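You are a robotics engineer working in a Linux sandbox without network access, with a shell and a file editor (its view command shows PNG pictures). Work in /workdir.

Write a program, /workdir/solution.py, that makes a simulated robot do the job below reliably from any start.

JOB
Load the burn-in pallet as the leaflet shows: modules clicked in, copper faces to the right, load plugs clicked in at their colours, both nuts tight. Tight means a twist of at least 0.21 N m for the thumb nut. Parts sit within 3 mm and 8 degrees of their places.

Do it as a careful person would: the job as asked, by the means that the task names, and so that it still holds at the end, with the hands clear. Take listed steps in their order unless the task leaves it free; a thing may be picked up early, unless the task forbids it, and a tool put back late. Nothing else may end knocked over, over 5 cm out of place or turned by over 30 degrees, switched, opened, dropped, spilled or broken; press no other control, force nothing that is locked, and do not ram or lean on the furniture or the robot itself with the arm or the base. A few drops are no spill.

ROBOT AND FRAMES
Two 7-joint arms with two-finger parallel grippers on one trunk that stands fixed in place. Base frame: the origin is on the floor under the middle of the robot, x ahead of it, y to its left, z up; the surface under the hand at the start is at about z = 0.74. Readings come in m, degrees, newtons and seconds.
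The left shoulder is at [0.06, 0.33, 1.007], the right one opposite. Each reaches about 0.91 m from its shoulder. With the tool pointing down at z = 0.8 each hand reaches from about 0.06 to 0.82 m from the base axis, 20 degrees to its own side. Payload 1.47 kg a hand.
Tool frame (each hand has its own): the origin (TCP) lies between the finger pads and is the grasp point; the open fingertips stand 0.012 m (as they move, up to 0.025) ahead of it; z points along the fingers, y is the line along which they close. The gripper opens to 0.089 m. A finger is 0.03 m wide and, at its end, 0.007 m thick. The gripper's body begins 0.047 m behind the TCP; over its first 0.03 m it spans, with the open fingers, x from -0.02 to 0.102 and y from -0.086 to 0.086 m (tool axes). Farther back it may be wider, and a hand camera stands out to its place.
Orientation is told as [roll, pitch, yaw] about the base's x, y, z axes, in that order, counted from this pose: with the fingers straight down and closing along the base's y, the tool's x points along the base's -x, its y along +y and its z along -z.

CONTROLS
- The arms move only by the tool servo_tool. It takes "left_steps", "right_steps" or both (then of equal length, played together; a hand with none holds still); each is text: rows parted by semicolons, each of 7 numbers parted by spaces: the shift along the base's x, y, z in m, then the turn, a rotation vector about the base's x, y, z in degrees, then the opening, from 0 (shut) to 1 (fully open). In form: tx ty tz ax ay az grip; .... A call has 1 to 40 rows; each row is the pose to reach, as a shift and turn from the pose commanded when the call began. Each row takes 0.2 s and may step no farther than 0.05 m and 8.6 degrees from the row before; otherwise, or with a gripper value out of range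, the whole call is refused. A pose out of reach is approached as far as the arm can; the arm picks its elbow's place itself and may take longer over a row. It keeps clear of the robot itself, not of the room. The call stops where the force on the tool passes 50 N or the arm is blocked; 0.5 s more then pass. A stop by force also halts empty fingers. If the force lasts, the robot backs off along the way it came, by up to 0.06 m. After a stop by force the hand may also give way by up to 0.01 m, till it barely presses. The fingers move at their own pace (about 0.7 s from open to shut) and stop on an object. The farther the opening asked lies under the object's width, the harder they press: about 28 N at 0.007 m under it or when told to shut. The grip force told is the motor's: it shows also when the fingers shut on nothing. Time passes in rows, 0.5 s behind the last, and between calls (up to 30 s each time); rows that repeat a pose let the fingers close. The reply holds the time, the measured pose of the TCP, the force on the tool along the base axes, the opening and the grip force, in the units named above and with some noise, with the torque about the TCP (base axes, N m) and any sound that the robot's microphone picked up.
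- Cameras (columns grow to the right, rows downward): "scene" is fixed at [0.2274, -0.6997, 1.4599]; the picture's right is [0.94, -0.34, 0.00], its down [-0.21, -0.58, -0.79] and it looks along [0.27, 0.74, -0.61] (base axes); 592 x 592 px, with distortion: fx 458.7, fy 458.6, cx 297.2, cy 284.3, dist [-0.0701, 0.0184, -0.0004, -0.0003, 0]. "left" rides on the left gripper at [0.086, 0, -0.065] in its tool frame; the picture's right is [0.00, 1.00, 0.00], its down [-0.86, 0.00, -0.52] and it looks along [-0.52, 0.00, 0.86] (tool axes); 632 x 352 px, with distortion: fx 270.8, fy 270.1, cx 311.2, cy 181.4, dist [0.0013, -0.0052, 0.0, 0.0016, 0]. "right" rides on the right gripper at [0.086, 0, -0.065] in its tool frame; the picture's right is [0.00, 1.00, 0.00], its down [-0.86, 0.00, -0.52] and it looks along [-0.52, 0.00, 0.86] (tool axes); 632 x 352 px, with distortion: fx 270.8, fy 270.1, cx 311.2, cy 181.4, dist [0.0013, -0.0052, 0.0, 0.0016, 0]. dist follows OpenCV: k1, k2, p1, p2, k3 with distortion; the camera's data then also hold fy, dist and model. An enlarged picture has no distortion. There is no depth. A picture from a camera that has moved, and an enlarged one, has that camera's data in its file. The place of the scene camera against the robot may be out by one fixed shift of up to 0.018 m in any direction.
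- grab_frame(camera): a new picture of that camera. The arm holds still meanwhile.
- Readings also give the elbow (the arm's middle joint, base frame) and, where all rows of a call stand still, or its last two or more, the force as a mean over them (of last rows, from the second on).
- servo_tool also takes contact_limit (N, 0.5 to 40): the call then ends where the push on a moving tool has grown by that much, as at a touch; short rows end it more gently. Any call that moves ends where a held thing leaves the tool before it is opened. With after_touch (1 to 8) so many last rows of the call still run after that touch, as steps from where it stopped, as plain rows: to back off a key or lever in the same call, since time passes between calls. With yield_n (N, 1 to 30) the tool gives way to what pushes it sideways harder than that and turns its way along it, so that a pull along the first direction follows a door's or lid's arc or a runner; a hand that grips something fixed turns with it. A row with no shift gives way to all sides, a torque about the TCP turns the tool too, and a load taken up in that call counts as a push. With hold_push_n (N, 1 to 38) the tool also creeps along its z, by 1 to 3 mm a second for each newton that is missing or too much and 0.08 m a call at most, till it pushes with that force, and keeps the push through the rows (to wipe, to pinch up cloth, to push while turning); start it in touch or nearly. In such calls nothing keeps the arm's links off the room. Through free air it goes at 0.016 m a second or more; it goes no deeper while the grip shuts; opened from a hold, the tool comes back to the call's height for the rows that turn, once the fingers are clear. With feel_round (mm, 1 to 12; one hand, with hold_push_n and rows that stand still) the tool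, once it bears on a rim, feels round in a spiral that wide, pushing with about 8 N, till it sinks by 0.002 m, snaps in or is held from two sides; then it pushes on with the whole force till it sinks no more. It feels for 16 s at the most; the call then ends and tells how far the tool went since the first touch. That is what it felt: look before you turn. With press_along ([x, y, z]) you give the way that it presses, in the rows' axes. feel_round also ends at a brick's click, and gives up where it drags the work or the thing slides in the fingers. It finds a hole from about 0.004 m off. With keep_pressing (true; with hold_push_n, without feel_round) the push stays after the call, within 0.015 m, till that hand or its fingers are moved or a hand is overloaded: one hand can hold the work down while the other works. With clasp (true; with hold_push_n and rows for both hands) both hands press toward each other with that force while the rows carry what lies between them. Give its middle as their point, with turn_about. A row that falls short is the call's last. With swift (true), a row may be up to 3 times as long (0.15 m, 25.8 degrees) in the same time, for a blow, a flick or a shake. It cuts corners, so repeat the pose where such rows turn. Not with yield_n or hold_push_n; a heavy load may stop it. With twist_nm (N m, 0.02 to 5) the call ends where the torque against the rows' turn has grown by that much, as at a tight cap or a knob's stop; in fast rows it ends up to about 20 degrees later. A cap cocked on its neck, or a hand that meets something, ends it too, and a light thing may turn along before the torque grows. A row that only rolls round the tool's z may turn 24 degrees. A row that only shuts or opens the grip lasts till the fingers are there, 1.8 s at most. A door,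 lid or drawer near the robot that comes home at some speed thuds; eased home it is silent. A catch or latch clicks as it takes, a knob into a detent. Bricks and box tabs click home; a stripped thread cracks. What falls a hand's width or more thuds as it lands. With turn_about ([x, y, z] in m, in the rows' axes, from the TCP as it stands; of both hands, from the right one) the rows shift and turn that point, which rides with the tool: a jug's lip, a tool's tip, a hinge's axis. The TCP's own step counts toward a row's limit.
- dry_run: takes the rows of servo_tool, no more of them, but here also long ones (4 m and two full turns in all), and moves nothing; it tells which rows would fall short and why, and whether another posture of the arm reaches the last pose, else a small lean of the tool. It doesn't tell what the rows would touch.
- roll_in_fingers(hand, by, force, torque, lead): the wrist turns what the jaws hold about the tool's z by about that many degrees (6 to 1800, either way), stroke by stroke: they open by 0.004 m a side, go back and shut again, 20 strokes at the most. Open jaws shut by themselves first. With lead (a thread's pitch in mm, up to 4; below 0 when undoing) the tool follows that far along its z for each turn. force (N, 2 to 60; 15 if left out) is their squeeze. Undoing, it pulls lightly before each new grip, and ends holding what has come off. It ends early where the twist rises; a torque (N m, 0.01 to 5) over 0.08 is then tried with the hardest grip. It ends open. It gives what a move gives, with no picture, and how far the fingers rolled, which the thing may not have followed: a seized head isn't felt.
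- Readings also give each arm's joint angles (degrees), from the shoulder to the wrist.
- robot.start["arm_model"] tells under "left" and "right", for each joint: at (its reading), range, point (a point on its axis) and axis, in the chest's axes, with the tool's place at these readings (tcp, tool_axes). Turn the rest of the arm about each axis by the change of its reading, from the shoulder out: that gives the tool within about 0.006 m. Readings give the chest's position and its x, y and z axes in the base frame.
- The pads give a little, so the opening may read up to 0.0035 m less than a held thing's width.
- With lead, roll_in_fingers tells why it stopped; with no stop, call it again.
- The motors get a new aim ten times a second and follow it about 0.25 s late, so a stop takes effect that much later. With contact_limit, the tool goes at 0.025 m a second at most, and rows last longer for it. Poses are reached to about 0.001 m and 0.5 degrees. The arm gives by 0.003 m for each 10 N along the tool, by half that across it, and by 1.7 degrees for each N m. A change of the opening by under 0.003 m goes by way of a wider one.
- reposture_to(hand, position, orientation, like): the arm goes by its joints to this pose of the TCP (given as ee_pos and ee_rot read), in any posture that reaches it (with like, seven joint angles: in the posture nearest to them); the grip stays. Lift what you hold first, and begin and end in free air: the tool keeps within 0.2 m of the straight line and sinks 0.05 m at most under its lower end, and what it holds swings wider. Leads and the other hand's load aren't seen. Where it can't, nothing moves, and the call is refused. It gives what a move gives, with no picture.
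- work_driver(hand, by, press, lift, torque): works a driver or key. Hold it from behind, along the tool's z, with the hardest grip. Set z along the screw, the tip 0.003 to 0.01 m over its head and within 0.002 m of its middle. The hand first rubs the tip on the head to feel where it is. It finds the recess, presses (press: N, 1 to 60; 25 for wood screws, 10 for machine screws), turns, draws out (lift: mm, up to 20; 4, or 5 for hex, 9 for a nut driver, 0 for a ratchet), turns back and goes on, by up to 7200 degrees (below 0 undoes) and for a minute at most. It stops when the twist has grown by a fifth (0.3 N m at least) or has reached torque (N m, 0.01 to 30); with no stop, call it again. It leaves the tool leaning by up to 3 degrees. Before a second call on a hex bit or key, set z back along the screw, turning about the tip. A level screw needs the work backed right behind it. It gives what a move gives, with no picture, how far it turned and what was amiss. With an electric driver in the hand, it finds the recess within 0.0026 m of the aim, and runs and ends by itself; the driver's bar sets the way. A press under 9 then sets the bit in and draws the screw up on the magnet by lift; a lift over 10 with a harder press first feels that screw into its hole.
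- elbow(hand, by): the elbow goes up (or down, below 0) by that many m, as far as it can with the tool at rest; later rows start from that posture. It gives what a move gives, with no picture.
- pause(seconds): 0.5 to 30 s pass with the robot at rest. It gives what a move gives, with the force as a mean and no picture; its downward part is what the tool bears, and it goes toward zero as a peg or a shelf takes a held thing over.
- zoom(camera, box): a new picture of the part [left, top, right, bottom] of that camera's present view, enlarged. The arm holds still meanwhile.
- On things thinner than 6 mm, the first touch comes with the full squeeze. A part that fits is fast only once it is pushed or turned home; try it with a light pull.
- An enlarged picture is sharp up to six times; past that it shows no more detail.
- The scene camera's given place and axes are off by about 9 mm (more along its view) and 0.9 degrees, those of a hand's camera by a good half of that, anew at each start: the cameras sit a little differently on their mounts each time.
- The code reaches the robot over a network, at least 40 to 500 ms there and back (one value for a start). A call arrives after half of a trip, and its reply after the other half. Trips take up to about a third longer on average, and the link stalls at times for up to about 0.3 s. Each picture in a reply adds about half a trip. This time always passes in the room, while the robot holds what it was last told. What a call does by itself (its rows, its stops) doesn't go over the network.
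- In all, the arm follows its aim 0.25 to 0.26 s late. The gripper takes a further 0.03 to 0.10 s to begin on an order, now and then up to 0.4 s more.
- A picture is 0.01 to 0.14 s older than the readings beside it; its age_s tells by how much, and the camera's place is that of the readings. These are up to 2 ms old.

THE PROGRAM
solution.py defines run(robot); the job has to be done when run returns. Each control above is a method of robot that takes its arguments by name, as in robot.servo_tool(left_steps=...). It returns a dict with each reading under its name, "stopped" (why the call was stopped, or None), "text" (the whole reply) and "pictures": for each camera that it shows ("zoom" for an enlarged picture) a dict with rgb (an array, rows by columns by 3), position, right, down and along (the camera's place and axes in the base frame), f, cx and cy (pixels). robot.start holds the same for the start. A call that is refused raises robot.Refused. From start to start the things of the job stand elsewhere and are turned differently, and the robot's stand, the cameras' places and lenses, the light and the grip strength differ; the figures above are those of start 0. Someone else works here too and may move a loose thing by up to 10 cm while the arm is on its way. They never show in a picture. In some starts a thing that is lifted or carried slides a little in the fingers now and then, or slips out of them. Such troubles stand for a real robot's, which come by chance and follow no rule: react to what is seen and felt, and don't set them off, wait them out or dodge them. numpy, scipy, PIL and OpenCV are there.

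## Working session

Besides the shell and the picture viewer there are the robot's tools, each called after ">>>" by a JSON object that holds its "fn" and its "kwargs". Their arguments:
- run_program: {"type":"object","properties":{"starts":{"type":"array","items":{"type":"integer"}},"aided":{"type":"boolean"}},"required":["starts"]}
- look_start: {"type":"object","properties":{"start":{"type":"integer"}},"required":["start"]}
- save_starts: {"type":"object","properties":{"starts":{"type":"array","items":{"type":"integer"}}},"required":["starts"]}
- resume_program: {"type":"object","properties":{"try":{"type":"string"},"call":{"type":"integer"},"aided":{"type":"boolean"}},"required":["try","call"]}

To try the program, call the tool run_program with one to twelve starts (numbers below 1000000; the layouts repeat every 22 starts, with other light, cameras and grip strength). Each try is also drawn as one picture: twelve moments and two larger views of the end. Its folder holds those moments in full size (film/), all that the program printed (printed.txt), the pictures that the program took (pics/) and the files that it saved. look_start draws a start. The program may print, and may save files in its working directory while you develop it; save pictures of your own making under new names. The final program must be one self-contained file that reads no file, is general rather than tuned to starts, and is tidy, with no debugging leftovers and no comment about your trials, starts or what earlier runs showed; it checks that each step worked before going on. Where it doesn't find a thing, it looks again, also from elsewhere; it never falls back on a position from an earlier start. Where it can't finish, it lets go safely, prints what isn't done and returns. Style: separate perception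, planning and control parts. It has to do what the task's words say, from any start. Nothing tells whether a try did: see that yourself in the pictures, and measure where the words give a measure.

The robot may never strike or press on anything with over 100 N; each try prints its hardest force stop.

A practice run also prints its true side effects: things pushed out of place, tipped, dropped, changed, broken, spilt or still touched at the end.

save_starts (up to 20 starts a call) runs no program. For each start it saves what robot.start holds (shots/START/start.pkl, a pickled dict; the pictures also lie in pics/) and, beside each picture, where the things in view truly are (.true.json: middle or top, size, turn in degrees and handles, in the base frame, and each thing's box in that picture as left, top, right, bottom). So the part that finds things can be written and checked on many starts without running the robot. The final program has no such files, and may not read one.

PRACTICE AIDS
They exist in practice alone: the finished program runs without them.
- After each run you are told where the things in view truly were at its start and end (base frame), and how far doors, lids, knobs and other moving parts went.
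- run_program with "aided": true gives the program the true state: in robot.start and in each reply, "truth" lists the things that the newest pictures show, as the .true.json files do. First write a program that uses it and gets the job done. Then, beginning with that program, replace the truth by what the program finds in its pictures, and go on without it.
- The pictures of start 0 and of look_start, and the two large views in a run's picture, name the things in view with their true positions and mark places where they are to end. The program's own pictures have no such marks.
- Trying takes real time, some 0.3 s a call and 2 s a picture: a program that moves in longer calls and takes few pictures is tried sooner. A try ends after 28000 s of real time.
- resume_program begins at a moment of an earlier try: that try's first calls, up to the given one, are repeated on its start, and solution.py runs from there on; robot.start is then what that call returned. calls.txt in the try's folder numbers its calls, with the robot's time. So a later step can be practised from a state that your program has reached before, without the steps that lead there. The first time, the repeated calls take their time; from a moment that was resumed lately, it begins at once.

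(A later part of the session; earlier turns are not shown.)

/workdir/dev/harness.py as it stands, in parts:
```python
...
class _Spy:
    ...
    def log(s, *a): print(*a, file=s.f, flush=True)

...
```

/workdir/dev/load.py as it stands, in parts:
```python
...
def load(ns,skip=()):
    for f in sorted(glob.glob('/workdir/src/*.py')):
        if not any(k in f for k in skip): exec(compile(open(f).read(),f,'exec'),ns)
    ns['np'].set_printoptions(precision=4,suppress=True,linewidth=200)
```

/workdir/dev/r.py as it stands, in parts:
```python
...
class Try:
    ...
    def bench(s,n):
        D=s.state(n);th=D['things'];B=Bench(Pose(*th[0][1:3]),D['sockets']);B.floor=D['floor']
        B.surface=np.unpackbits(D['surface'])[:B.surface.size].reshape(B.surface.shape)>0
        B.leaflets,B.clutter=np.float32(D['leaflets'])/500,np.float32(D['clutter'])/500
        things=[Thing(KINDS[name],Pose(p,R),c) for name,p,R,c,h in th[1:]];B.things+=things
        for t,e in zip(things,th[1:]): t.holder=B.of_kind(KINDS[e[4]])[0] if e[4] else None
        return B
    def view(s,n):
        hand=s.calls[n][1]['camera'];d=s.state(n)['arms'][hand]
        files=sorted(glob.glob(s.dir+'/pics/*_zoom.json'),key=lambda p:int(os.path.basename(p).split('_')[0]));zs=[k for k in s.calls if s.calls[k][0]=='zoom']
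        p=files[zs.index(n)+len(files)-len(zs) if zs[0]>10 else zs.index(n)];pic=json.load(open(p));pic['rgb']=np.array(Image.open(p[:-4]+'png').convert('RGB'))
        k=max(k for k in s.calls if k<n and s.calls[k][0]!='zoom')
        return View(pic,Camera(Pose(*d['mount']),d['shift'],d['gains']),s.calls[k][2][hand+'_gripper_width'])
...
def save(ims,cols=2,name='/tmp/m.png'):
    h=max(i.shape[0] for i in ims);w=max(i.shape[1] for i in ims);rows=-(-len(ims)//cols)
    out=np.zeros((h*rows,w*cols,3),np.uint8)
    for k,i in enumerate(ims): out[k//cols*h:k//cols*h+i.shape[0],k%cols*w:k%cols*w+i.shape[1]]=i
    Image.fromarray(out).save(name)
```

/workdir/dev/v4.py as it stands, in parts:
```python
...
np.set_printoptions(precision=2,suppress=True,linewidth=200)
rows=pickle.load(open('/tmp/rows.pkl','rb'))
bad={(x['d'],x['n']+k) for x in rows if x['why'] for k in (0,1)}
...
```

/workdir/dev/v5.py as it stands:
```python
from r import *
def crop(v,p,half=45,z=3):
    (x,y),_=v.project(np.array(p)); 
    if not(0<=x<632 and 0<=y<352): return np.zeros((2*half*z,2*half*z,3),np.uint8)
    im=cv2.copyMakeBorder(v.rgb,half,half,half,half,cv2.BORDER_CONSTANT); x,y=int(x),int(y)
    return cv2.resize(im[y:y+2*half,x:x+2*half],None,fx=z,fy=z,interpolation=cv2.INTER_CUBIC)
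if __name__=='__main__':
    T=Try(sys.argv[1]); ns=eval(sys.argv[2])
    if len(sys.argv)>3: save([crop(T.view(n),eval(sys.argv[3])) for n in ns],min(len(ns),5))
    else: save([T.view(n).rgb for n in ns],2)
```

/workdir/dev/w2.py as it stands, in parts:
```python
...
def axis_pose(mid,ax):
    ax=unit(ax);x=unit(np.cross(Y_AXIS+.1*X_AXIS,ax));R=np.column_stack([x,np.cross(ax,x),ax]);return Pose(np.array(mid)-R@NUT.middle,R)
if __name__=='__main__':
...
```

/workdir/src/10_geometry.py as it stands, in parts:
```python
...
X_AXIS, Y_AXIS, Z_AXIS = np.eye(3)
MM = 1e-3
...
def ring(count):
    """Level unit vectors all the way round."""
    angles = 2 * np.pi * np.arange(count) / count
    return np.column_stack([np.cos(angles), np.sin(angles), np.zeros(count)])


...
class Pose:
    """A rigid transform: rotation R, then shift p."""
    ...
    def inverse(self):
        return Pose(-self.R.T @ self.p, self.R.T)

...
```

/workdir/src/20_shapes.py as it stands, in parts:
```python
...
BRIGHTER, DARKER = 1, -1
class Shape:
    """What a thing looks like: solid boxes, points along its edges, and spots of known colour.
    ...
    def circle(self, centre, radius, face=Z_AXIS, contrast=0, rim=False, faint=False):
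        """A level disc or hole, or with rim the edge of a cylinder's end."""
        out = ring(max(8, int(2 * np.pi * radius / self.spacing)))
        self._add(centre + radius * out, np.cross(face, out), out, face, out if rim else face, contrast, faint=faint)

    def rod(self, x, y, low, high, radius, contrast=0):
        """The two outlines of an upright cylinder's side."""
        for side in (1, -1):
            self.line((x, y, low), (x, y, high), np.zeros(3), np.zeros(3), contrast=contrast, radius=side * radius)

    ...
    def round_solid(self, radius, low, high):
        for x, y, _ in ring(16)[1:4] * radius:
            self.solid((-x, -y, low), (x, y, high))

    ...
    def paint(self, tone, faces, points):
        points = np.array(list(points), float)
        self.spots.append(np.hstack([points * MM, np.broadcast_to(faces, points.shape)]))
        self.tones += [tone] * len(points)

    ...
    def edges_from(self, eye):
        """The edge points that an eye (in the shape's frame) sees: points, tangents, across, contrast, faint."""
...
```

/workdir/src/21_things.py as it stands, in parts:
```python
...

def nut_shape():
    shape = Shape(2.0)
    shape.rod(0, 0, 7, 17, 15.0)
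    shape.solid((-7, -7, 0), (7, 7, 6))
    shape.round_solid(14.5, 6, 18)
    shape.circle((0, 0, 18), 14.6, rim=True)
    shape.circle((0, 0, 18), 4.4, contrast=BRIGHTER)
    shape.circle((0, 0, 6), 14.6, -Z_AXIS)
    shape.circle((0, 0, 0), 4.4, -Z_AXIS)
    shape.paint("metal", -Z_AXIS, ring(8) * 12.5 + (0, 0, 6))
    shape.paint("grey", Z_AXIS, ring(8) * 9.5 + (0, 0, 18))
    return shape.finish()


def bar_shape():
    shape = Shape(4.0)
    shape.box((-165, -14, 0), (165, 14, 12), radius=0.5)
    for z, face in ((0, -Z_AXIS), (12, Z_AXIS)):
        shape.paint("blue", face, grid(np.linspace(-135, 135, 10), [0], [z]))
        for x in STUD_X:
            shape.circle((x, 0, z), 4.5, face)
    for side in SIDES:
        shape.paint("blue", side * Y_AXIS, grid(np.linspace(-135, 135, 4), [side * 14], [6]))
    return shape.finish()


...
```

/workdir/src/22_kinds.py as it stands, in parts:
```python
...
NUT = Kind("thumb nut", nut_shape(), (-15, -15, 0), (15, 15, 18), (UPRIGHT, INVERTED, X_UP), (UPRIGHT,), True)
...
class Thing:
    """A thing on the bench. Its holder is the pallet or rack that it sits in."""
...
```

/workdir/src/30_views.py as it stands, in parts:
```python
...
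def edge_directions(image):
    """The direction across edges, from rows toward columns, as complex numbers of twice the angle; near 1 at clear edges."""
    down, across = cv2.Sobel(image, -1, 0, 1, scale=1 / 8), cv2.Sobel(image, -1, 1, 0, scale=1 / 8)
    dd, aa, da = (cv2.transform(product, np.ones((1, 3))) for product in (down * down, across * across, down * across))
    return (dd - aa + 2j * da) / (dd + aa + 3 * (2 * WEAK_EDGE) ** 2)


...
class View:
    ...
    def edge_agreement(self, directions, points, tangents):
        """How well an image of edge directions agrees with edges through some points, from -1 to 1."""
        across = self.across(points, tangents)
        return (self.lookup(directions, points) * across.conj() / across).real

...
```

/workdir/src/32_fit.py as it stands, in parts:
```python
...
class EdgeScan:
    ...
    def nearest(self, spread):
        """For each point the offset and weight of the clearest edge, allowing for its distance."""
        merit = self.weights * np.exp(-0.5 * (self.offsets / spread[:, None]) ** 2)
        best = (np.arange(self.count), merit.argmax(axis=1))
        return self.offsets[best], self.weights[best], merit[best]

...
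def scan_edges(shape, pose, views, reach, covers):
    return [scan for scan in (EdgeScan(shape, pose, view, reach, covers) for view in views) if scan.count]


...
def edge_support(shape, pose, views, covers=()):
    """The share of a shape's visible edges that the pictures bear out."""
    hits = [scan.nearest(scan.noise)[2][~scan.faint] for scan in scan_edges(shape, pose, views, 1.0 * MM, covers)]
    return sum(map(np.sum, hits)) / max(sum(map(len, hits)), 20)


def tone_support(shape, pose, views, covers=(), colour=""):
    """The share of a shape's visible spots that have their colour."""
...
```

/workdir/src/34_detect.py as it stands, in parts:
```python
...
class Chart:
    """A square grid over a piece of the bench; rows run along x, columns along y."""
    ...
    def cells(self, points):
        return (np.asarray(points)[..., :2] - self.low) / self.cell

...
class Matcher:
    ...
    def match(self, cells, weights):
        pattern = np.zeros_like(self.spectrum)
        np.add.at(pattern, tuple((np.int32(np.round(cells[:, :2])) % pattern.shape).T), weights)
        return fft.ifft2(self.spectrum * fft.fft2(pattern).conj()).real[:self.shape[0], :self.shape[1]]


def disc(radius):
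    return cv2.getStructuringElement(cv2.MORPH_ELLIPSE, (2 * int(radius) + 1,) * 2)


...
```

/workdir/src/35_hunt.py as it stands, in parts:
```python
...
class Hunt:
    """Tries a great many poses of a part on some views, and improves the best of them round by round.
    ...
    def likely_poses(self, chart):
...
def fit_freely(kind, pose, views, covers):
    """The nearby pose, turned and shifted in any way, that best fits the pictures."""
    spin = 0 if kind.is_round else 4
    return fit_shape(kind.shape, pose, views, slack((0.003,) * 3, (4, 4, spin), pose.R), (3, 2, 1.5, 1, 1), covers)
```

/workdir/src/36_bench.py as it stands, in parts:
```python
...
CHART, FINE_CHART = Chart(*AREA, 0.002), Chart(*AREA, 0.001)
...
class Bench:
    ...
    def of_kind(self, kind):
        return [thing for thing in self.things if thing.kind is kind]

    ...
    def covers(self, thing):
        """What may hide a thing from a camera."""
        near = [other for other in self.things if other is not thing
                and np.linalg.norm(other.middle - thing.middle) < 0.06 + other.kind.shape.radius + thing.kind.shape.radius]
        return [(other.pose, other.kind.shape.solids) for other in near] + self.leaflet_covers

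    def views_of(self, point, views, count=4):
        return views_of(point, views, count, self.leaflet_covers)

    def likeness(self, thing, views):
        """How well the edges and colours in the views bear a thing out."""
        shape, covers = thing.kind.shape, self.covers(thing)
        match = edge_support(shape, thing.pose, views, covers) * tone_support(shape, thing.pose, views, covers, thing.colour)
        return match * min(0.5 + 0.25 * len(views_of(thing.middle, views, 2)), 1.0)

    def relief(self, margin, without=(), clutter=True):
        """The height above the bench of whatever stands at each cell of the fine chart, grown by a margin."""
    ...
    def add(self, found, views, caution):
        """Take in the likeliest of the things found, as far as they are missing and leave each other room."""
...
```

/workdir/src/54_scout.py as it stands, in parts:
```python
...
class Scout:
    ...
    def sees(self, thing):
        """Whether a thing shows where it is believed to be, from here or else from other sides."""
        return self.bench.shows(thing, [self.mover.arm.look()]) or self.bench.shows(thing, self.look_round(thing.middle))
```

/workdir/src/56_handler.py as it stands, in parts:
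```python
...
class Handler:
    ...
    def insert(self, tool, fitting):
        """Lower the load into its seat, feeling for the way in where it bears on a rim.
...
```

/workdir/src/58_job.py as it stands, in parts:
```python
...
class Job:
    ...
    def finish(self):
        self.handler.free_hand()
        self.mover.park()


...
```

View /tmp/m.png

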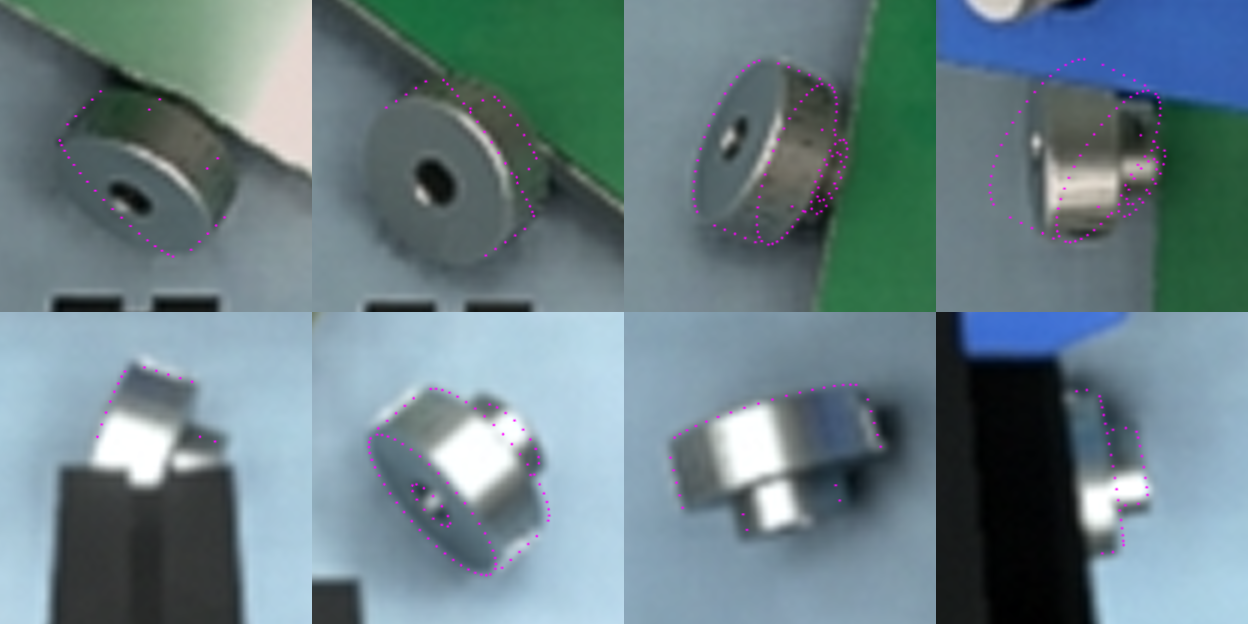

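```bash
cd /workdir/dev; sed -i 's/np.cross(Y_AXIS+.1\*X_AXIS,ax)/np.cross(np.array([.3,.2,1.]),ax)/' w2.py; python3 w2.py
```

```text
[552.6 156.  753.9] [ 2.  86.2 50.6] 0.6565405963481241
[471.7  37.7 753. ] [34.7 93.8  0.3] 0.7302040861812648
zw (5, 6, 7, 8, 9) [[57.8 65.5 69.1 66.7 60.3]
 [64.3 73.4 79.7 73.2 63.4]]
hub (8, 8.5, 9, 9.5, 10) [[68.5 69.3 69.  68.2 66.8]
 [78.3 80.6 78.6 75.2 72.1]]
top (14.2, 14.6, 15) [[66.  69.3 69.4]
 [79.  80.6 79.9]]
R (14.6, 15, 15.4) [[69.4 69.3 68.8]
 [81.3 80.6 78.1]]
hole (3.6, 4, 4.4, 4.8) [[69.2 70.3 69.4 67.2]
 [81.3 81.4 81.3 81.7]]
zw (6, 6.5, 7, 7.5, 8) [[65.  68.4 70.3 69.1 68.7]
 [72.6 78.3 81.4 80.8 75.7]]
{'hub': 8.5, 'zw': 7, 'top': 14.6, 'hole': 4, 'R': 14.6}
[(array([552.4, 155.7, 754.1]), array([ 1.2, 85.6, 51.6])), (array([471.8,  37.8, 753.8]), array([37.5, 92.7,  1.8]))]
```

View /tmp/m.png

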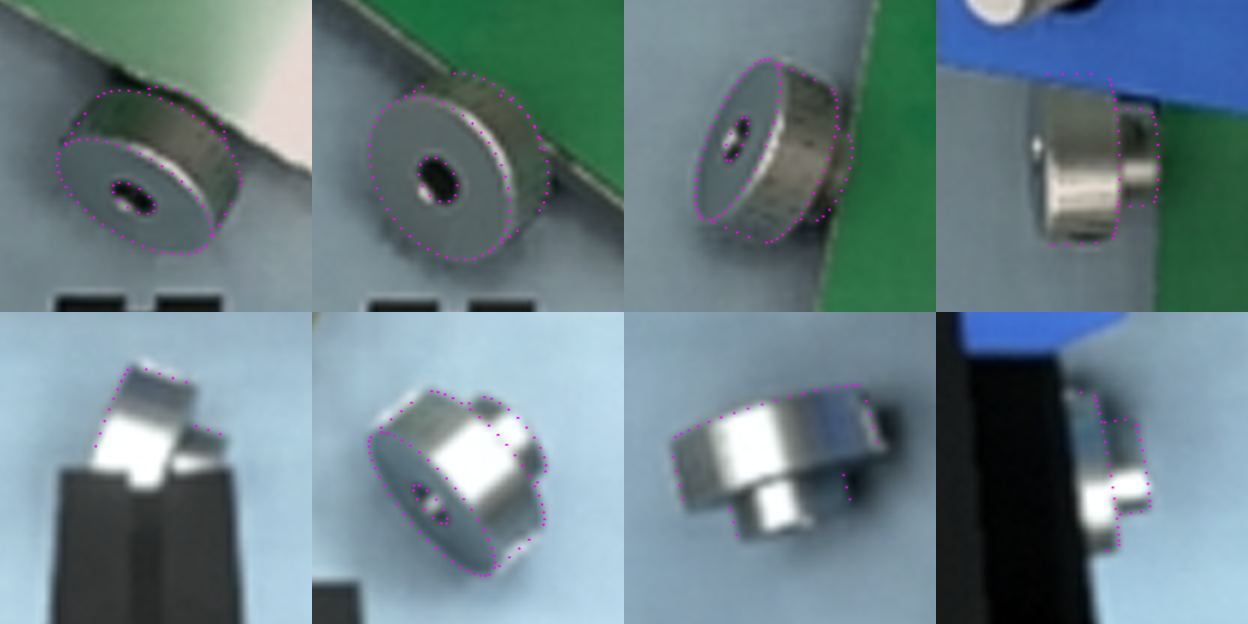

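```bash
cd /workdir; cat dev/ed.py; cat dev/load.py; python3 - <<'E'
import sys; sys.path.insert(0,'dev')
from ed import *
s=open('src/21_things.py').read()
a=s.index('def nut_shape'); b=s.index('def bar_shape')
new='''def nut_shape():
    shape = Shape(2.0)
    for radius, low, high in ((8.5, 0, 7), (14.8, 7, 18)):
        shape.rod(0, 0, low + 0.5, high - 0.5, radius)
        shape.round_solid(radius - 0.3, low, high)
        shape.circle((0, 0, low), radius - 0.2, -Z_AXIS, rim=True)
    shape.circle((0, 0, 18), 14.6, rim=True)
    shape.circle((0, 0, 18), 4.2, contrast=BRIGHTER)
    shape.circle((0, 0, 0), 4.2, -Z_AXIS)
    shape.paint("metal", ring(16), ring(16) * 15 + (0, 0, 12.5))
    shape.paint("metal", -Z_AXIS, ring(4) * 12 + (0, 0, 7))
    shape.paint("metal", Z_AXIS, ring(4) * 9.5 + (0, 0, 18))
    return shape.finish()


'''
open('src/21_things.py','w').write(s[:a]+new+s[b:])
E
cd dev; cat > w3.py <<'E'
"""Collect hunt guesses on the recorded view sets of the nut hunts."""
from r import *
import re
TRUE={'021_start2':np.array([.5524,.1557,.7541]),'021_start3':np.array([.4718,.0378,.7538])}
def groups(name):
    out=[];zs=[];prev=[];sweep=[]
    for l in open('/workdir/runs/%s/log.txt'%name):
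        m=re.match(r'  #(\d+) zoom',l)
        if m: zs.append(int(m[1]))
        m=re.match(r'  = hunt  thumb nut at \[(.*?)\] reach (\S+) views (\d)',l)
        if m:
            p=np.array(m[1].split(),float)/1e3;reach=float(m[2])
            if reach==.1:
                if zs: sweep=zs[-12:];prev=sweep;zs=[]
                out.append((p,reach,sweep,None))
            elif reach==.17: prev=zs[-3:];zs=[];out.append((p,reach,prev,None))
            else: out.append((p,reach,zs[-3:],prev));zs=[]
    return out
def views_for(T,B,g,cache={}):
    p,reach,zs,prev=g
    get=lambda ns:[cache.get((T.dir,n)) or cache.setdefault((T.dir,n),T.view(n)) for n in ns]
    if reach==.1: return B.views_of(p,get(zs))
    return get(zs)+(B.views_of(p,get(prev),2) if prev else [])
def bench_for(T,name):
    B=T.bench(440 if '2' in name[-1] else 530)
    return B
if __name__=='__main__':
    name=sys.argv[1];T=Try(name);B=bench_for(T,name);print([t.middle for t in B.of_kind(NUT)],T.states[-8:])
    G=groups(name);print(len(G));res=[];seen=set()
    reliefs=cv2.erode(B.relief(0.0,clutter=False),disc(3)),B.relief(0.004)
    for k,g in enumerate(G):
        key=(tuple(np.round(g[0][:2]/.03)),g[1])
        if key in seen: continue
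        seen.add(key);V=views_for(T,B,g);t0=time.time();p,reach=g[:2]
        poses=Hunt(NUT,'',V,*reliefs,B.floor).likely_poses(Chart(p-reach,p+reach,.004))
        fits=[fit_freely(NUT,q,V,B.covers(Thing(NUT,q))) for q in poses]
        ls=[B.likeness(Thing(NUT,q),V) for q in fits];ds=[np.linalg.norm(q(NUT.middle)-TRUE[name]) for q in fits]
        res.append((g,[(q.p,q.R) for q in fits]))
        tr=[(l,i) for i,(l,d) in enumerate(zip(ls,ds)) if d<.006];fl=[(l,i) for i,(l,d) in enumerate(zip(ls,ds)) if d>.02]
        print(k,(p[:2]*1e3).round(),reach,len(V),'inside' if np.abs(p-TRUE[name])[:2].max()<reach else '','true %.2f #%d'%max(tr) if tr else '-','false %.2f at %s'%(max(fl)[0],(fits[max(fl)[1]](NUT.middle)*1e3).round()) if fl else '','%.0fs'%(time.time()-t0),flush=True)
    pickle.dump(res,open('/tmp/guess_%s.pkl'%name,'wb'))
E
(OMP_NUM_THREADS=1 python3 w3.py 021_start2 > /tmp/a2.txt 2>&1 &  OMP_NUM_THREADS=1 python3 w3.py 021_start3 > /tmp/a3.txt 2>&1; wait); cat /tmp/a2.txt /tmp/a3.txt
```

```text
"""Small text-editing helpers (development)."""
def sub(f,a,b):
    f='/workdir/'+f;s=open(f).read(); assert s.count(a)==1,(f,s.count(a),a); open(f,'w').write(s.replace(a,b))
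def between(f,a,b,new):
    f='/workdir/'+f;s=open(f).read(); assert s.count(a)==1,(f,s.count(a),a); i=s.index(a); j=s.index(b,i+1) if b else len(s); open(f,'w').write(s[:i]+new+s[j:])
"""Executes the source parts into the importing module (development)."""
import os,glob
os.environ['OPENBLAS_NUM_THREADS']='1'
def load(ns,skip=()):
    for f in sorted(glob.glob('/workdir/src/*.py')):
        if not any(k in f for k in skip): exec(compile(open(f).read(),f,'exec'),ns)
    ns['np'].set_printoptions(precision=4,suppress=True,linewidth=200)
[array([0.7398, 0.3148, 0.7488])] [722, 849, 862, 876, 889, 903, 917, 931]
161
0 [550. 148.] 0.17 3 inside true 0.60 #3 false 0.50 at [576.  90. 821.] 6s
1 [578.  36.] 0.04 5  - false 0.45 at [579.  34. 816.] 10s
2 [ 250. -250.] 0.1 3  - false 0.42 at [ 201. -305.  756.] 5s
3 [250. -50.] 0.1 3  - false 0.47 at [191. -33. 757.] 5s
4 [250. 150.] 0.1 2  - false 0.37 at [171. 192. 826.] 5s
5 [250. 350.] 0.1 3  - false 0.45 at [200. 345. 767.] 5s
6 [250. 550.] 0.1 2  - false 0.12 at [186. 477. 838.] 3s
7 [ 450. -650.] 0.1 2  - false 0.60 at [ 519. -703.  751.] 4s
8 [ 450. -450.] 0.1 3  -  1s
9 [ 450. -250.] 0.1 4  - false 0.18 at [ 537. -154.  769.] 7s
10 [450. -50.] 0.1 4  - false 0.45 at [567.  42. 817.] 9s
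11 [450. 150.] 0.1 4  true 0.71 #1 false 0.35 at [506.  69. 770.] 7s
12 [450. 350.] 0.1 4  -  1s
13 [450. 550.] 0.1 3  - false 0.30 at [339. 593. 755.] 5s
14 [ 650. -650.] 0.1 2  - false 0.57 at [ 582. -692.  747.] 4s
15 [ 650. -450.] 0.1 3  - false 0.37 at [ 688. -365.  776.] 5s
16 [ 650. -250.] 0.1 4  - false 0.79 at [ 612. -174.  840.] 6s
17 [650. -50.] 0.1 4  - false 0.53 at [638. -42. 827.] 5s
18 [650. 150.] 0.1 4 inside true 0.71 #1 false 0.62 at [646.  51. 812.] 5s
19 [650. 350.] 0.1 4  -  1s
20 [650. 550.] 0.1 4  - false 0.12 at [734. 586. 754.] 5s
21 [ 850. -450.] 0.1 2  -  0s
22 [ 850. -250.] 0.1 2  - false 0.57 at [ 833. -144.  811.] 3s
23 [850. 350.] 0.1 2  - false 0.32 at [928. 243. 787.] 3s
24 [850. 550.] 0.1 2  -  0s
25 [ 524. -655.] 0.04 5  - false 0.48 at [ 522. -663.  750.] 5s
26 [ 515. -663.] 0.17 3  - false 0.52 at [ 523. -662.  754.] 4s
27 [ 581. -666.] 0.04 5  - false 0.55 at [ 583. -708.  750.] 6s
28 [ 580. -662.] 0.17 3  - false 0.54 at [ 546. -832.  756.] 5s
29 [ 590. -817.] 0.04 5  - false 0.47 at [ 578. -828.  756.] 6s
136 [ 810. -174.] 0.04 5  - false 0.44 at [ 840. -142.  827.] 6s
137 [594. 592.] 0.04 5  - false 0.10 at [549. 590. 758.] 5s
138 [ 202. -309.] 0.04 5  - false 0.34 at [ 196. -309.  798.] 6s
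139 [586.  61.] 0.17 3 inside true 0.80 #3 false 0.57 at [581.  28. 816.] 4s
140 [577.  80.] 0.04 5  - false 0.50 at [580.  32. 816.] 7s
141 [ 587. -109.] 0.17 3  - false 0.52 at [582. -36. 816.] 5s
143 [ 150. -716.] 0.17 3  - false 0.33 at [ 104. -760.  779.] 4s
144 [ 150. -514.] 0.17 3  - false 0.35 at [  78. -475.  750.] 4s
145 [ 114. -475.] 0.04 5  - false 0.32 at [ 156. -476.  752.] 5s
146 [150. 214.] 0.17 3  - false 0.52 at [108. 291. 758.] 4s
147 [154. 392.] 0.17 3  - false 0.55 at [116. 318. 749.] 4s
148 [112. 319.] 0.04 5  - false 0.54 at [116. 318. 748.] 6s
149 [110. 319.] 0.17 3  - false 0.52 at [115. 318. 746.] 4s
[array([0.6308, 0.2737, 0.8407])] [852, 867, 891, 936, 948, 951, 966, 978]
209
0 [506.  38.] 0.17 3 inside - false 0.52 at [590. 123. 822.] 7s
1 [586.  20.] 0.04 5  - false 0.44 at [590.  26. 816.] 10s
2 [ 250. -250.] 0.1 3  - false 0.46 at [ 192. -291.  758.] 5s
3 [250. -50.] 0.1 3  - false 0.47 at [164.  39. 756.] 5s
4 [250. 150.] 0.1 2  - false 0.50 at [190. 130. 755.] 4s
5 [250. 350.] 0.1 2  - false 0.49 at [163. 321. 755.] 4s
6 [250. 550.] 0.1 2  - false 0.42 at [206. 627. 752.] 4s
7 [ 450. -650.] 0.1 2  - false 0.62 at [ 547. -684.  755.] 4s
8 [ 450. -450.] 0.1 3  - false 0.54 at [ 523. -505.  751.] 5s
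9 [ 450. -250.] 0.1 4  -  1s
10 [450. -50.] 0.1 4 inside true 0.62 #1 false 0.36 at [558.  54. 808.] 8s
11 [450. 150.] 0.1 4  true 0.69 #0 false 0.38 at [525. 229. 777.] 8s
12 [450. 350.] 0.1 4  - false 0.38 at [525. 232. 770.] 7s
13 [450. 550.] 0.1 4  -  1s
14 [450. 750.] 0.1 2  - false 0.45 at [483. 734. 750.] 3s
15 [ 650. -650.] 0.1 2  - false 0.59 at [ 547. -682.  758.] 4s
16 [ 650. -450.] 0.1 3  - false 0.59 at [ 579. -517.  753.] 5s
17 [ 650. -250.] 0.1 4  - false 0.34 at [ 696. -241.  775.] 5s
18 [650. -50.] 0.1 4  - false 0.50 at [647.  33. 812.] 6s
19 [650. 150.] 0.1 4  - false 0.51 at [655. 172. 812.] 6s
20 [650. 350.] 0.1 4  - false 0.45 at [596. 219. 822.] 6s
21 [650. 550.] 0.1 4  -  1s
22 [650. 750.] 0.1 2  - false 0.39 at [726. 854. 756.] 3s
23 [ 850. -450.] 0.1 2  - false 0.44 at [ 847. -516.  854.] 2s
24 [ 850. -250.] 0.1 2  -  0s
25 [850. 350.] 0.1 2  - false 0.51 at [810. 230. 778.] 3s
26 [850. 550.] 0.1 2  -  0s
27 [530. 235.] 0.04 5  - false 0.45 at [596. 228. 818.] 7s
28 [ 524. -502.] 0.04 5  - false 0.53 at [ 522. -512.  751.] 4s
29 [ 516. -511.] 0.17 3  - false 0.49 at [ 546. -681.  759.] 4s
30 [ 573. -512.] 0.04 5  - false 0.48 at [ 582. -558.  747.] 6s
58 [ 653. -410.] 0.04 5  - false 0.37 at [ 600. -402.  792.] 7s
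87 [ 580. -511.] 0.17 3  - false 0.54 at [ 579. -511.  750.] 4s
88 [ 704. -512.] 0.04 5  - false 0.30 at [ 710. -517.  754.] 6s
114 [ 546. -669.] 0.04 5  - false 0.49 at [ 574. -677.  777.] 6s
116 [ 528. -512.] 0.17 3  - false 0.58 at [ 542. -689.  753.] 4s
177 [ 608. -674.] 0.04 5  - false 0.40 at [ 598. -692.  768.] 6s
205 [ 515. -528.] 0.17 3  - false 0.51 at [ 542. -675.  764.] 4s
```

```bash
cd /workdir/dev; cat > w4.py <<'E'
from w3 import *
def feats(B,thing,V):
    shape,pose,c=thing.kind.shape,thing.pose,B.covers(thing)
    ag=[];ag2=[];per=[];allp=0
    for v in V:
        P,Tn,_,_,faint=shape.edges_from(pose.inverse()(v.pose.p));P,Tn=pose(P),Tn@pose.R.T;s=v.sees(P,c);allp+=(~faint).sum()
        if not hasattr(v,'dirs'): v.dirs=edge_directions(v.smooth)
        a=v.edge_agreement(v.dirs,P[s],Tn[s]);ag+=list(a[~faint[s]]);ag2+=list(a)
    hits=[s.nearest(s.noise)[2] for s in scan_edges(shape,pose,V,MM,c)]
    return dict(e=edge_support(shape,pose,V,c),t=tone_support(shape,pose,V,c,thing.colour),ag=np.sum(ag)/max(len(ag),20),ag2=np.sum(ag2)/max(len(ag2),20),eall=sum(map(np.sum,hits))/max(sum(map(len,hits)),20),n=len(ag),vis=len(ag)/max(allp,1),l=B.likeness(thing,V))
if __name__=='__main__':
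  rows=[]
  for name in TRUE:
    T=Try(name);B=bench_for(T,name)
    for g,poses in pickle.load(open('/tmp/guess_%s.pkl'%name,'rb')):
        V=views_for(T,B,g)
        for p,R in poses:
            th=Thing(NUT,Pose(p,R))
            if B.likeness(th,V)>.4:
                f=feats(B,th,V);d=np.linalg.norm(th.middle-TRUE[name]);rows.append((d,g[1],len(V),th.middle,f))
  pickle.dump(rows,open('/tmp/rows.pkl','wb'))
  show=lambda r:print('%.3f %.2f %d'%r[:3],(r[3]*1e3).round(),' '.join('%s %.2f'%kv for kv in r[4].items()))
  for r in rows:
      if r[0]<.008: show(r)
  for key in ('l','ag','ag2','eall'):
    print('false by',key)
    for r in sorted([r for r in rows if r[0]>.02],key=lambda r:-r[4][key])[:8]: show(r)
E
python3 w4.py
```

```text
0.000 0.17 3 [552. 156. 754.] e 0.69 t 0.87 ag 0.45 ag2 0.43 eall 0.66 n 228.00 vis 1.00 l 0.60
0.000 0.17 3 [552. 156. 754.] e 0.70 t 0.81 ag 0.45 ag2 0.44 eall 0.67 n 226.00 vis 0.99 l 0.57
0.000 0.17 3 [552. 156. 754.] e 0.69 t 0.84 ag 0.46 ag2 0.43 eall 0.67 n 229.00 vis 1.00 l 0.58
0.000 0.17 3 [552. 156. 754.] e 0.69 t 0.87 ag 0.46 ag2 0.44 eall 0.66 n 230.00 vis 1.00 l 0.60
0.002 0.10 4 [553. 156. 752.] e 0.74 t 0.94 ag 0.56 ag2 0.55 eall 0.73 n 197.00 vis 0.96 l 0.69
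0.001 0.10 4 [552. 156. 753.] e 0.73 t 0.96 ag 0.56 ag2 0.56 eall 0.73 n 186.00 vis 0.98 l 0.71
0.002 0.10 4 [553. 156. 752.] e 0.74 t 0.94 ag 0.58 ag2 0.57 eall 0.73 n 198.00 vis 0.96 l 0.69
0.002 0.10 4 [553. 156. 752.] e 0.73 t 0.90 ag 0.55 ag2 0.55 eall 0.73 n 198.00 vis 0.96 l 0.66
0.001 0.10 4 [552. 156. 753.] e 0.70 t 0.96 ag 0.58 ag2 0.56 eall 0.70 n 154.00 vis 0.81 l 0.67
0.001 0.10 4 [552. 156. 753.] e 0.71 t 1.00 ag 0.59 ag2 0.57 eall 0.71 n 149.00 vis 0.81 l 0.71
0.001 0.10 4 [552. 156. 753.] e 0.71 t 0.96 ag 0.57 ag2 0.56 eall 0.70 n 153.00 vis 0.81 l 0.68
0.001 0.10 4 [552. 156. 753.] e 0.70 t 0.96 ag 0.59 ag2 0.57 eall 0.70 n 151.00 vis 0.81 l 0.67
0.003 0.17 3 [553. 156. 752.] e 0.79 t 1.00 ag 0.53 ag2 0.48 eall 0.75 n 136.00 vis 0.87 l 0.79
0.003 0.17 3 [553. 156. 752.] e 0.78 t 1.00 ag 0.54 ag2 0.50 eall 0.75 n 134.00 vis 0.86 l 0.78
0.003 0.17 3 [553. 156. 752.] e 0.78 t 1.00 ag 0.53 ag2 0.48 eall 0.75 n 137.00 vis 0.87 l 0.78
0.003 0.17 3 [553. 156. 752.] e 0.80 t 1.00 ag 0.54 ag2 0.49 eall 0.76 n 134.00 vis 0.86 l 0.80
0.000 0.10 4 [472.  38. 754.] e 0.70 t 0.88 ag 0.50 ag2 0.45 eall 0.68 n 307.00 vis 1.00 l 0.62
0.000 0.10 4 [472.  38. 754.] e 0.71 t 0.87 ag 0.49 ag2 0.44 eall 0.69 n 303.00 vis 1.00 l 0.62
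0.000 0.10 4 [472.  38. 754.] e 0.71 t 0.88 ag 0.48 ag2 0.44 eall 0.68 n 305.00 vis 1.00 l 0.62
0.000 0.10 4 [472.  38. 754.] e 0.71 t 0.82 ag 0.48 ag2 0.43 eall 0.68 n 301.00 vis 1.00 l 0.59
0.001 0.10 4 [471.  38. 754.] e 0.72 t 0.97 ag 0.47 ag2 0.42 eall 0.69 n 227.00 vis 0.76 l 0.69
0.001 0.10 4 [471.  38. 754.] e 0.72 t 0.93 ag 0.47 ag2 0.43 eall 0.69 n 228.00 vis 0.77 l 0.67
0.001 0.10 4 [471.  38. 754.] e 0.71 t 0.93 ag 0.47 ag2 0.43 eall 0.68 n 228.00 vis 0.77 l 0.66
0.001 0.10 4 [471.  38. 754.] e 0.72 t 0.93 ag 0.47 ag2 0.42 eall 0.70 n 226.00 vis 0.76 l 0.67
false by l
0.346 0.10 4 [ 612. -174.  840.] e 0.86 t 0.92 ag 0.81 ag2 0.82 eall 0.87 n 180.00 vis 0.69 l 0.79
0.346 0.10 4 [ 612. -174.  840.] e 0.86 t 0.88 ag 0.82 ag2 0.83 eall 0.87 n 181.00 vis 0.70 l 0.76
0.346 0.10 4 [ 612. -174.  840.] e 0.85 t 0.88 ag 0.82 ag2 0.84 eall 0.87 n 180.00 vis 0.71 l 0.76
0.346 0.10 4 [ 612. -174.  840.] e 0.86 t 0.84 ag 0.83 ag2 0.84 eall 0.87 n 180.00 vis 0.70 l 0.72
0.152 0.10 4 [646.  51. 812.] e 0.62 t 1.00 ag 0.29 ag2 0.26 eall 0.59 n 166.00 vis 0.79 l 0.62
0.726 0.10 2 [ 547. -684.  755.] e 0.62 t 1.00 ag 0.37 ag2 0.37 eall 0.62 n 90.00 vis 1.00 l 0.62
0.725 0.10 2 [ 547. -683.  756.] e 0.61 t 1.00 ag 0.39 ag2 0.39 eall 0.61 n 90.00 vis 1.00 l 0.61
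0.725 0.10 2 [ 547. -684.  756.] e 0.61 t 1.00 ag 0.37 ag2 0.37 eall 0.61 n 90.00 vis 1.00 l 0.61
false by ag
0.346 0.10 4 [ 612. -174.  840.] e 0.86 t 0.84 ag 0.83 ag2 0.84 eall 0.87 n 180.00 vis 0.70 l 0.72
0.346 0.10 4 [ 612. -174.  840.] e 0.85 t 0.88 ag 0.82 ag2 0.84 eall 0.87 n 180.00 vis 0.71 l 0.76
0.346 0.10 4 [ 612. -174.  840.] e 0.86 t 0.88 ag 0.82 ag2 0.83 eall 0.87 n 181.00 vis 0.70 l 0.76
0.346 0.10 4 [ 612. -174.  840.] e 0.86 t 0.92 ag 0.81 ag2 0.82 eall 0.87 n 180.00 vis 0.69 l 0.79
0.559 0.10 3 [ 579. -511.  751.] e 0.61 t 0.88 ag 0.52 ag2 0.47 eall 0.55 n 125.00 vis 0.80 l 0.53
0.559 0.10 3 [ 579. -511.  751.] e 0.63 t 0.81 ag 0.50 ag2 0.44 eall 0.57 n 128.00 vis 0.81 l 0.51
0.414 0.10 2 [ 833. -144.  811.] e 0.62 t 0.92 ag 0.50 ag2 0.50 eall 0.62 n 125.00 vis 1.00 l 0.57
0.559 0.10 3 [ 579. -511.  751.] e 0.62 t 0.88 ag 0.49 ag2 0.45 eall 0.56 n 128.00 vis 0.81 l 0.54
false by ag2
0.346 0.10 4 [ 612. -174.  840.] e 0.86 t 0.84 ag 0.83 ag2 0.84 eall 0.87 n 180.00 vis 0.70 l 0.72
0.346 0.10 4 [ 612. -174.  840.] e 0.85 t 0.88 ag 0.82 ag2 0.84 eall 0.87 n 180.00 vis 0.71 l 0.76
0.346 0.10 4 [ 612. -174.  840.] e 0.86 t 0.88 ag 0.82 ag2 0.83 eall 0.87 n 181.00 vis 0.70 l 0.76
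0.346 0.10 4 [ 612. -174.  840.] e 0.86 t 0.92 ag 0.81 ag2 0.82 eall 0.87 n 180.00 vis 0.69 l 0.79
0.414 0.10 2 [ 833. -144.  811.] e 0.62 t 0.92 ag 0.50 ag2 0.50 eall 0.62 n 125.00 vis 1.00 l 0.57
0.559 0.10 3 [ 579. -511.  751.] e 0.61 t 0.88 ag 0.52 ag2 0.47 eall 0.55 n 125.00 vis 0.80 l 0.53
0.545 0.10 3 [ 523. -505.  751.] e 0.58 t 0.93 ag 0.46 ag2 0.46 eall 0.58 n 78.00 vis 0.64 l 0.54
0.565 0.10 3 [ 579. -517.  753.] e 0.59 t 1.00 ag 0.45 ag2 0.46 eall 0.54 n 116.00 vis 0.72 l 0.59
false by eall
0.346 0.10 4 [ 612. -174.  840.] e 0.86 t 0.84 ag 0.83 ag2 0.84 eall 0.87 n 180.00 vis 0.70 l 0.72
0.346 0.10 4 [ 612. -174.  840.] e 0.86 t 0.92 ag 0.81 ag2 0.82 eall 0.87 n 180.00 vis 0.69 l 0.79
0.346 0.10 4 [ 612. -174.  840.] e 0.86 t 0.88 ag 0.82 ag2 0.83 eall 0.87 n 181.00 vis 0.70 l 0.76
0.346 0.10 4 [ 612. -174.  840.] e 0.85 t 0.88 ag 0.82 ag2 0.84 eall 0.87 n 180.00 vis 0.71 l 0.76
0.415 0.10 2 [ 831. -146.  816.] e 0.62 t 0.79 ag 0.37 ag2 0.37 eall 0.62 n 89.00 vis 1.00 l 0.49
0.414 0.10 2 [ 833. -144.  811.] e 0.62 t 0.92 ag 0.50 ag2 0.50 eall 0.62 n 125.00 vis 1.00 l 0.57
0.726 0.10 2 [ 547. -684.  755.] e 0.62 t 1.00 ag 0.37 ag2 0.37 eall 0.62 n 90.00 vis 1.00 l 0.62
0.725 0.10 2 [ 547. -683.  756.] e 0.61 t 1.00 ag 0.39 ag2 0.39 eall 0.61 n 90.00 vis 1.00 l 0.61
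```

```bash
cd /workdir/dev; cat > w5.py <<'E'
from w3 import *
rows=pickle.load(open('/tmp/rows.pkl','rb'));ims=[]
for name in TRUE:
    T=Try(name);B=T.bench(0)
    im=np.zeros((*CHART.shape,3),np.uint8);im[B.surface]=(90,110,130);im[B.leaflets>0]=255
    im[B.clutter>0]=np.uint8(np.stack([120+B.clutter*1400,B.clutter*0+60,B.clutter*0],-1))[B.clutter>0]
    im[(B.relief(0.0,clutter=False)[::2,::2]>0)&(B.leaflets==0)]=(0,140,0)
    for g,poses in pickle.load(open('/tmp/guess_%s.pkl'%name,'rb')):
        for p,R in poses:
            m=Pose(p,R)(NUT.middle)
            if any(np.allclose(m,r[3]) and r[4]['l']>.45 for r in rows): cv2.circle(im,tuple(np.int32(CHART.cells(m))[::-1].tolist()),2,(255,0,255),-1)
    ims.append(im[::-1,::-1])
T=Try('021_start2');U=Try('021_start3')
ims+=[T.view(631).rgb,U.view(566).rgb]
save(ims,2)
E
python3 w5.py
```

```text
(no output)
```

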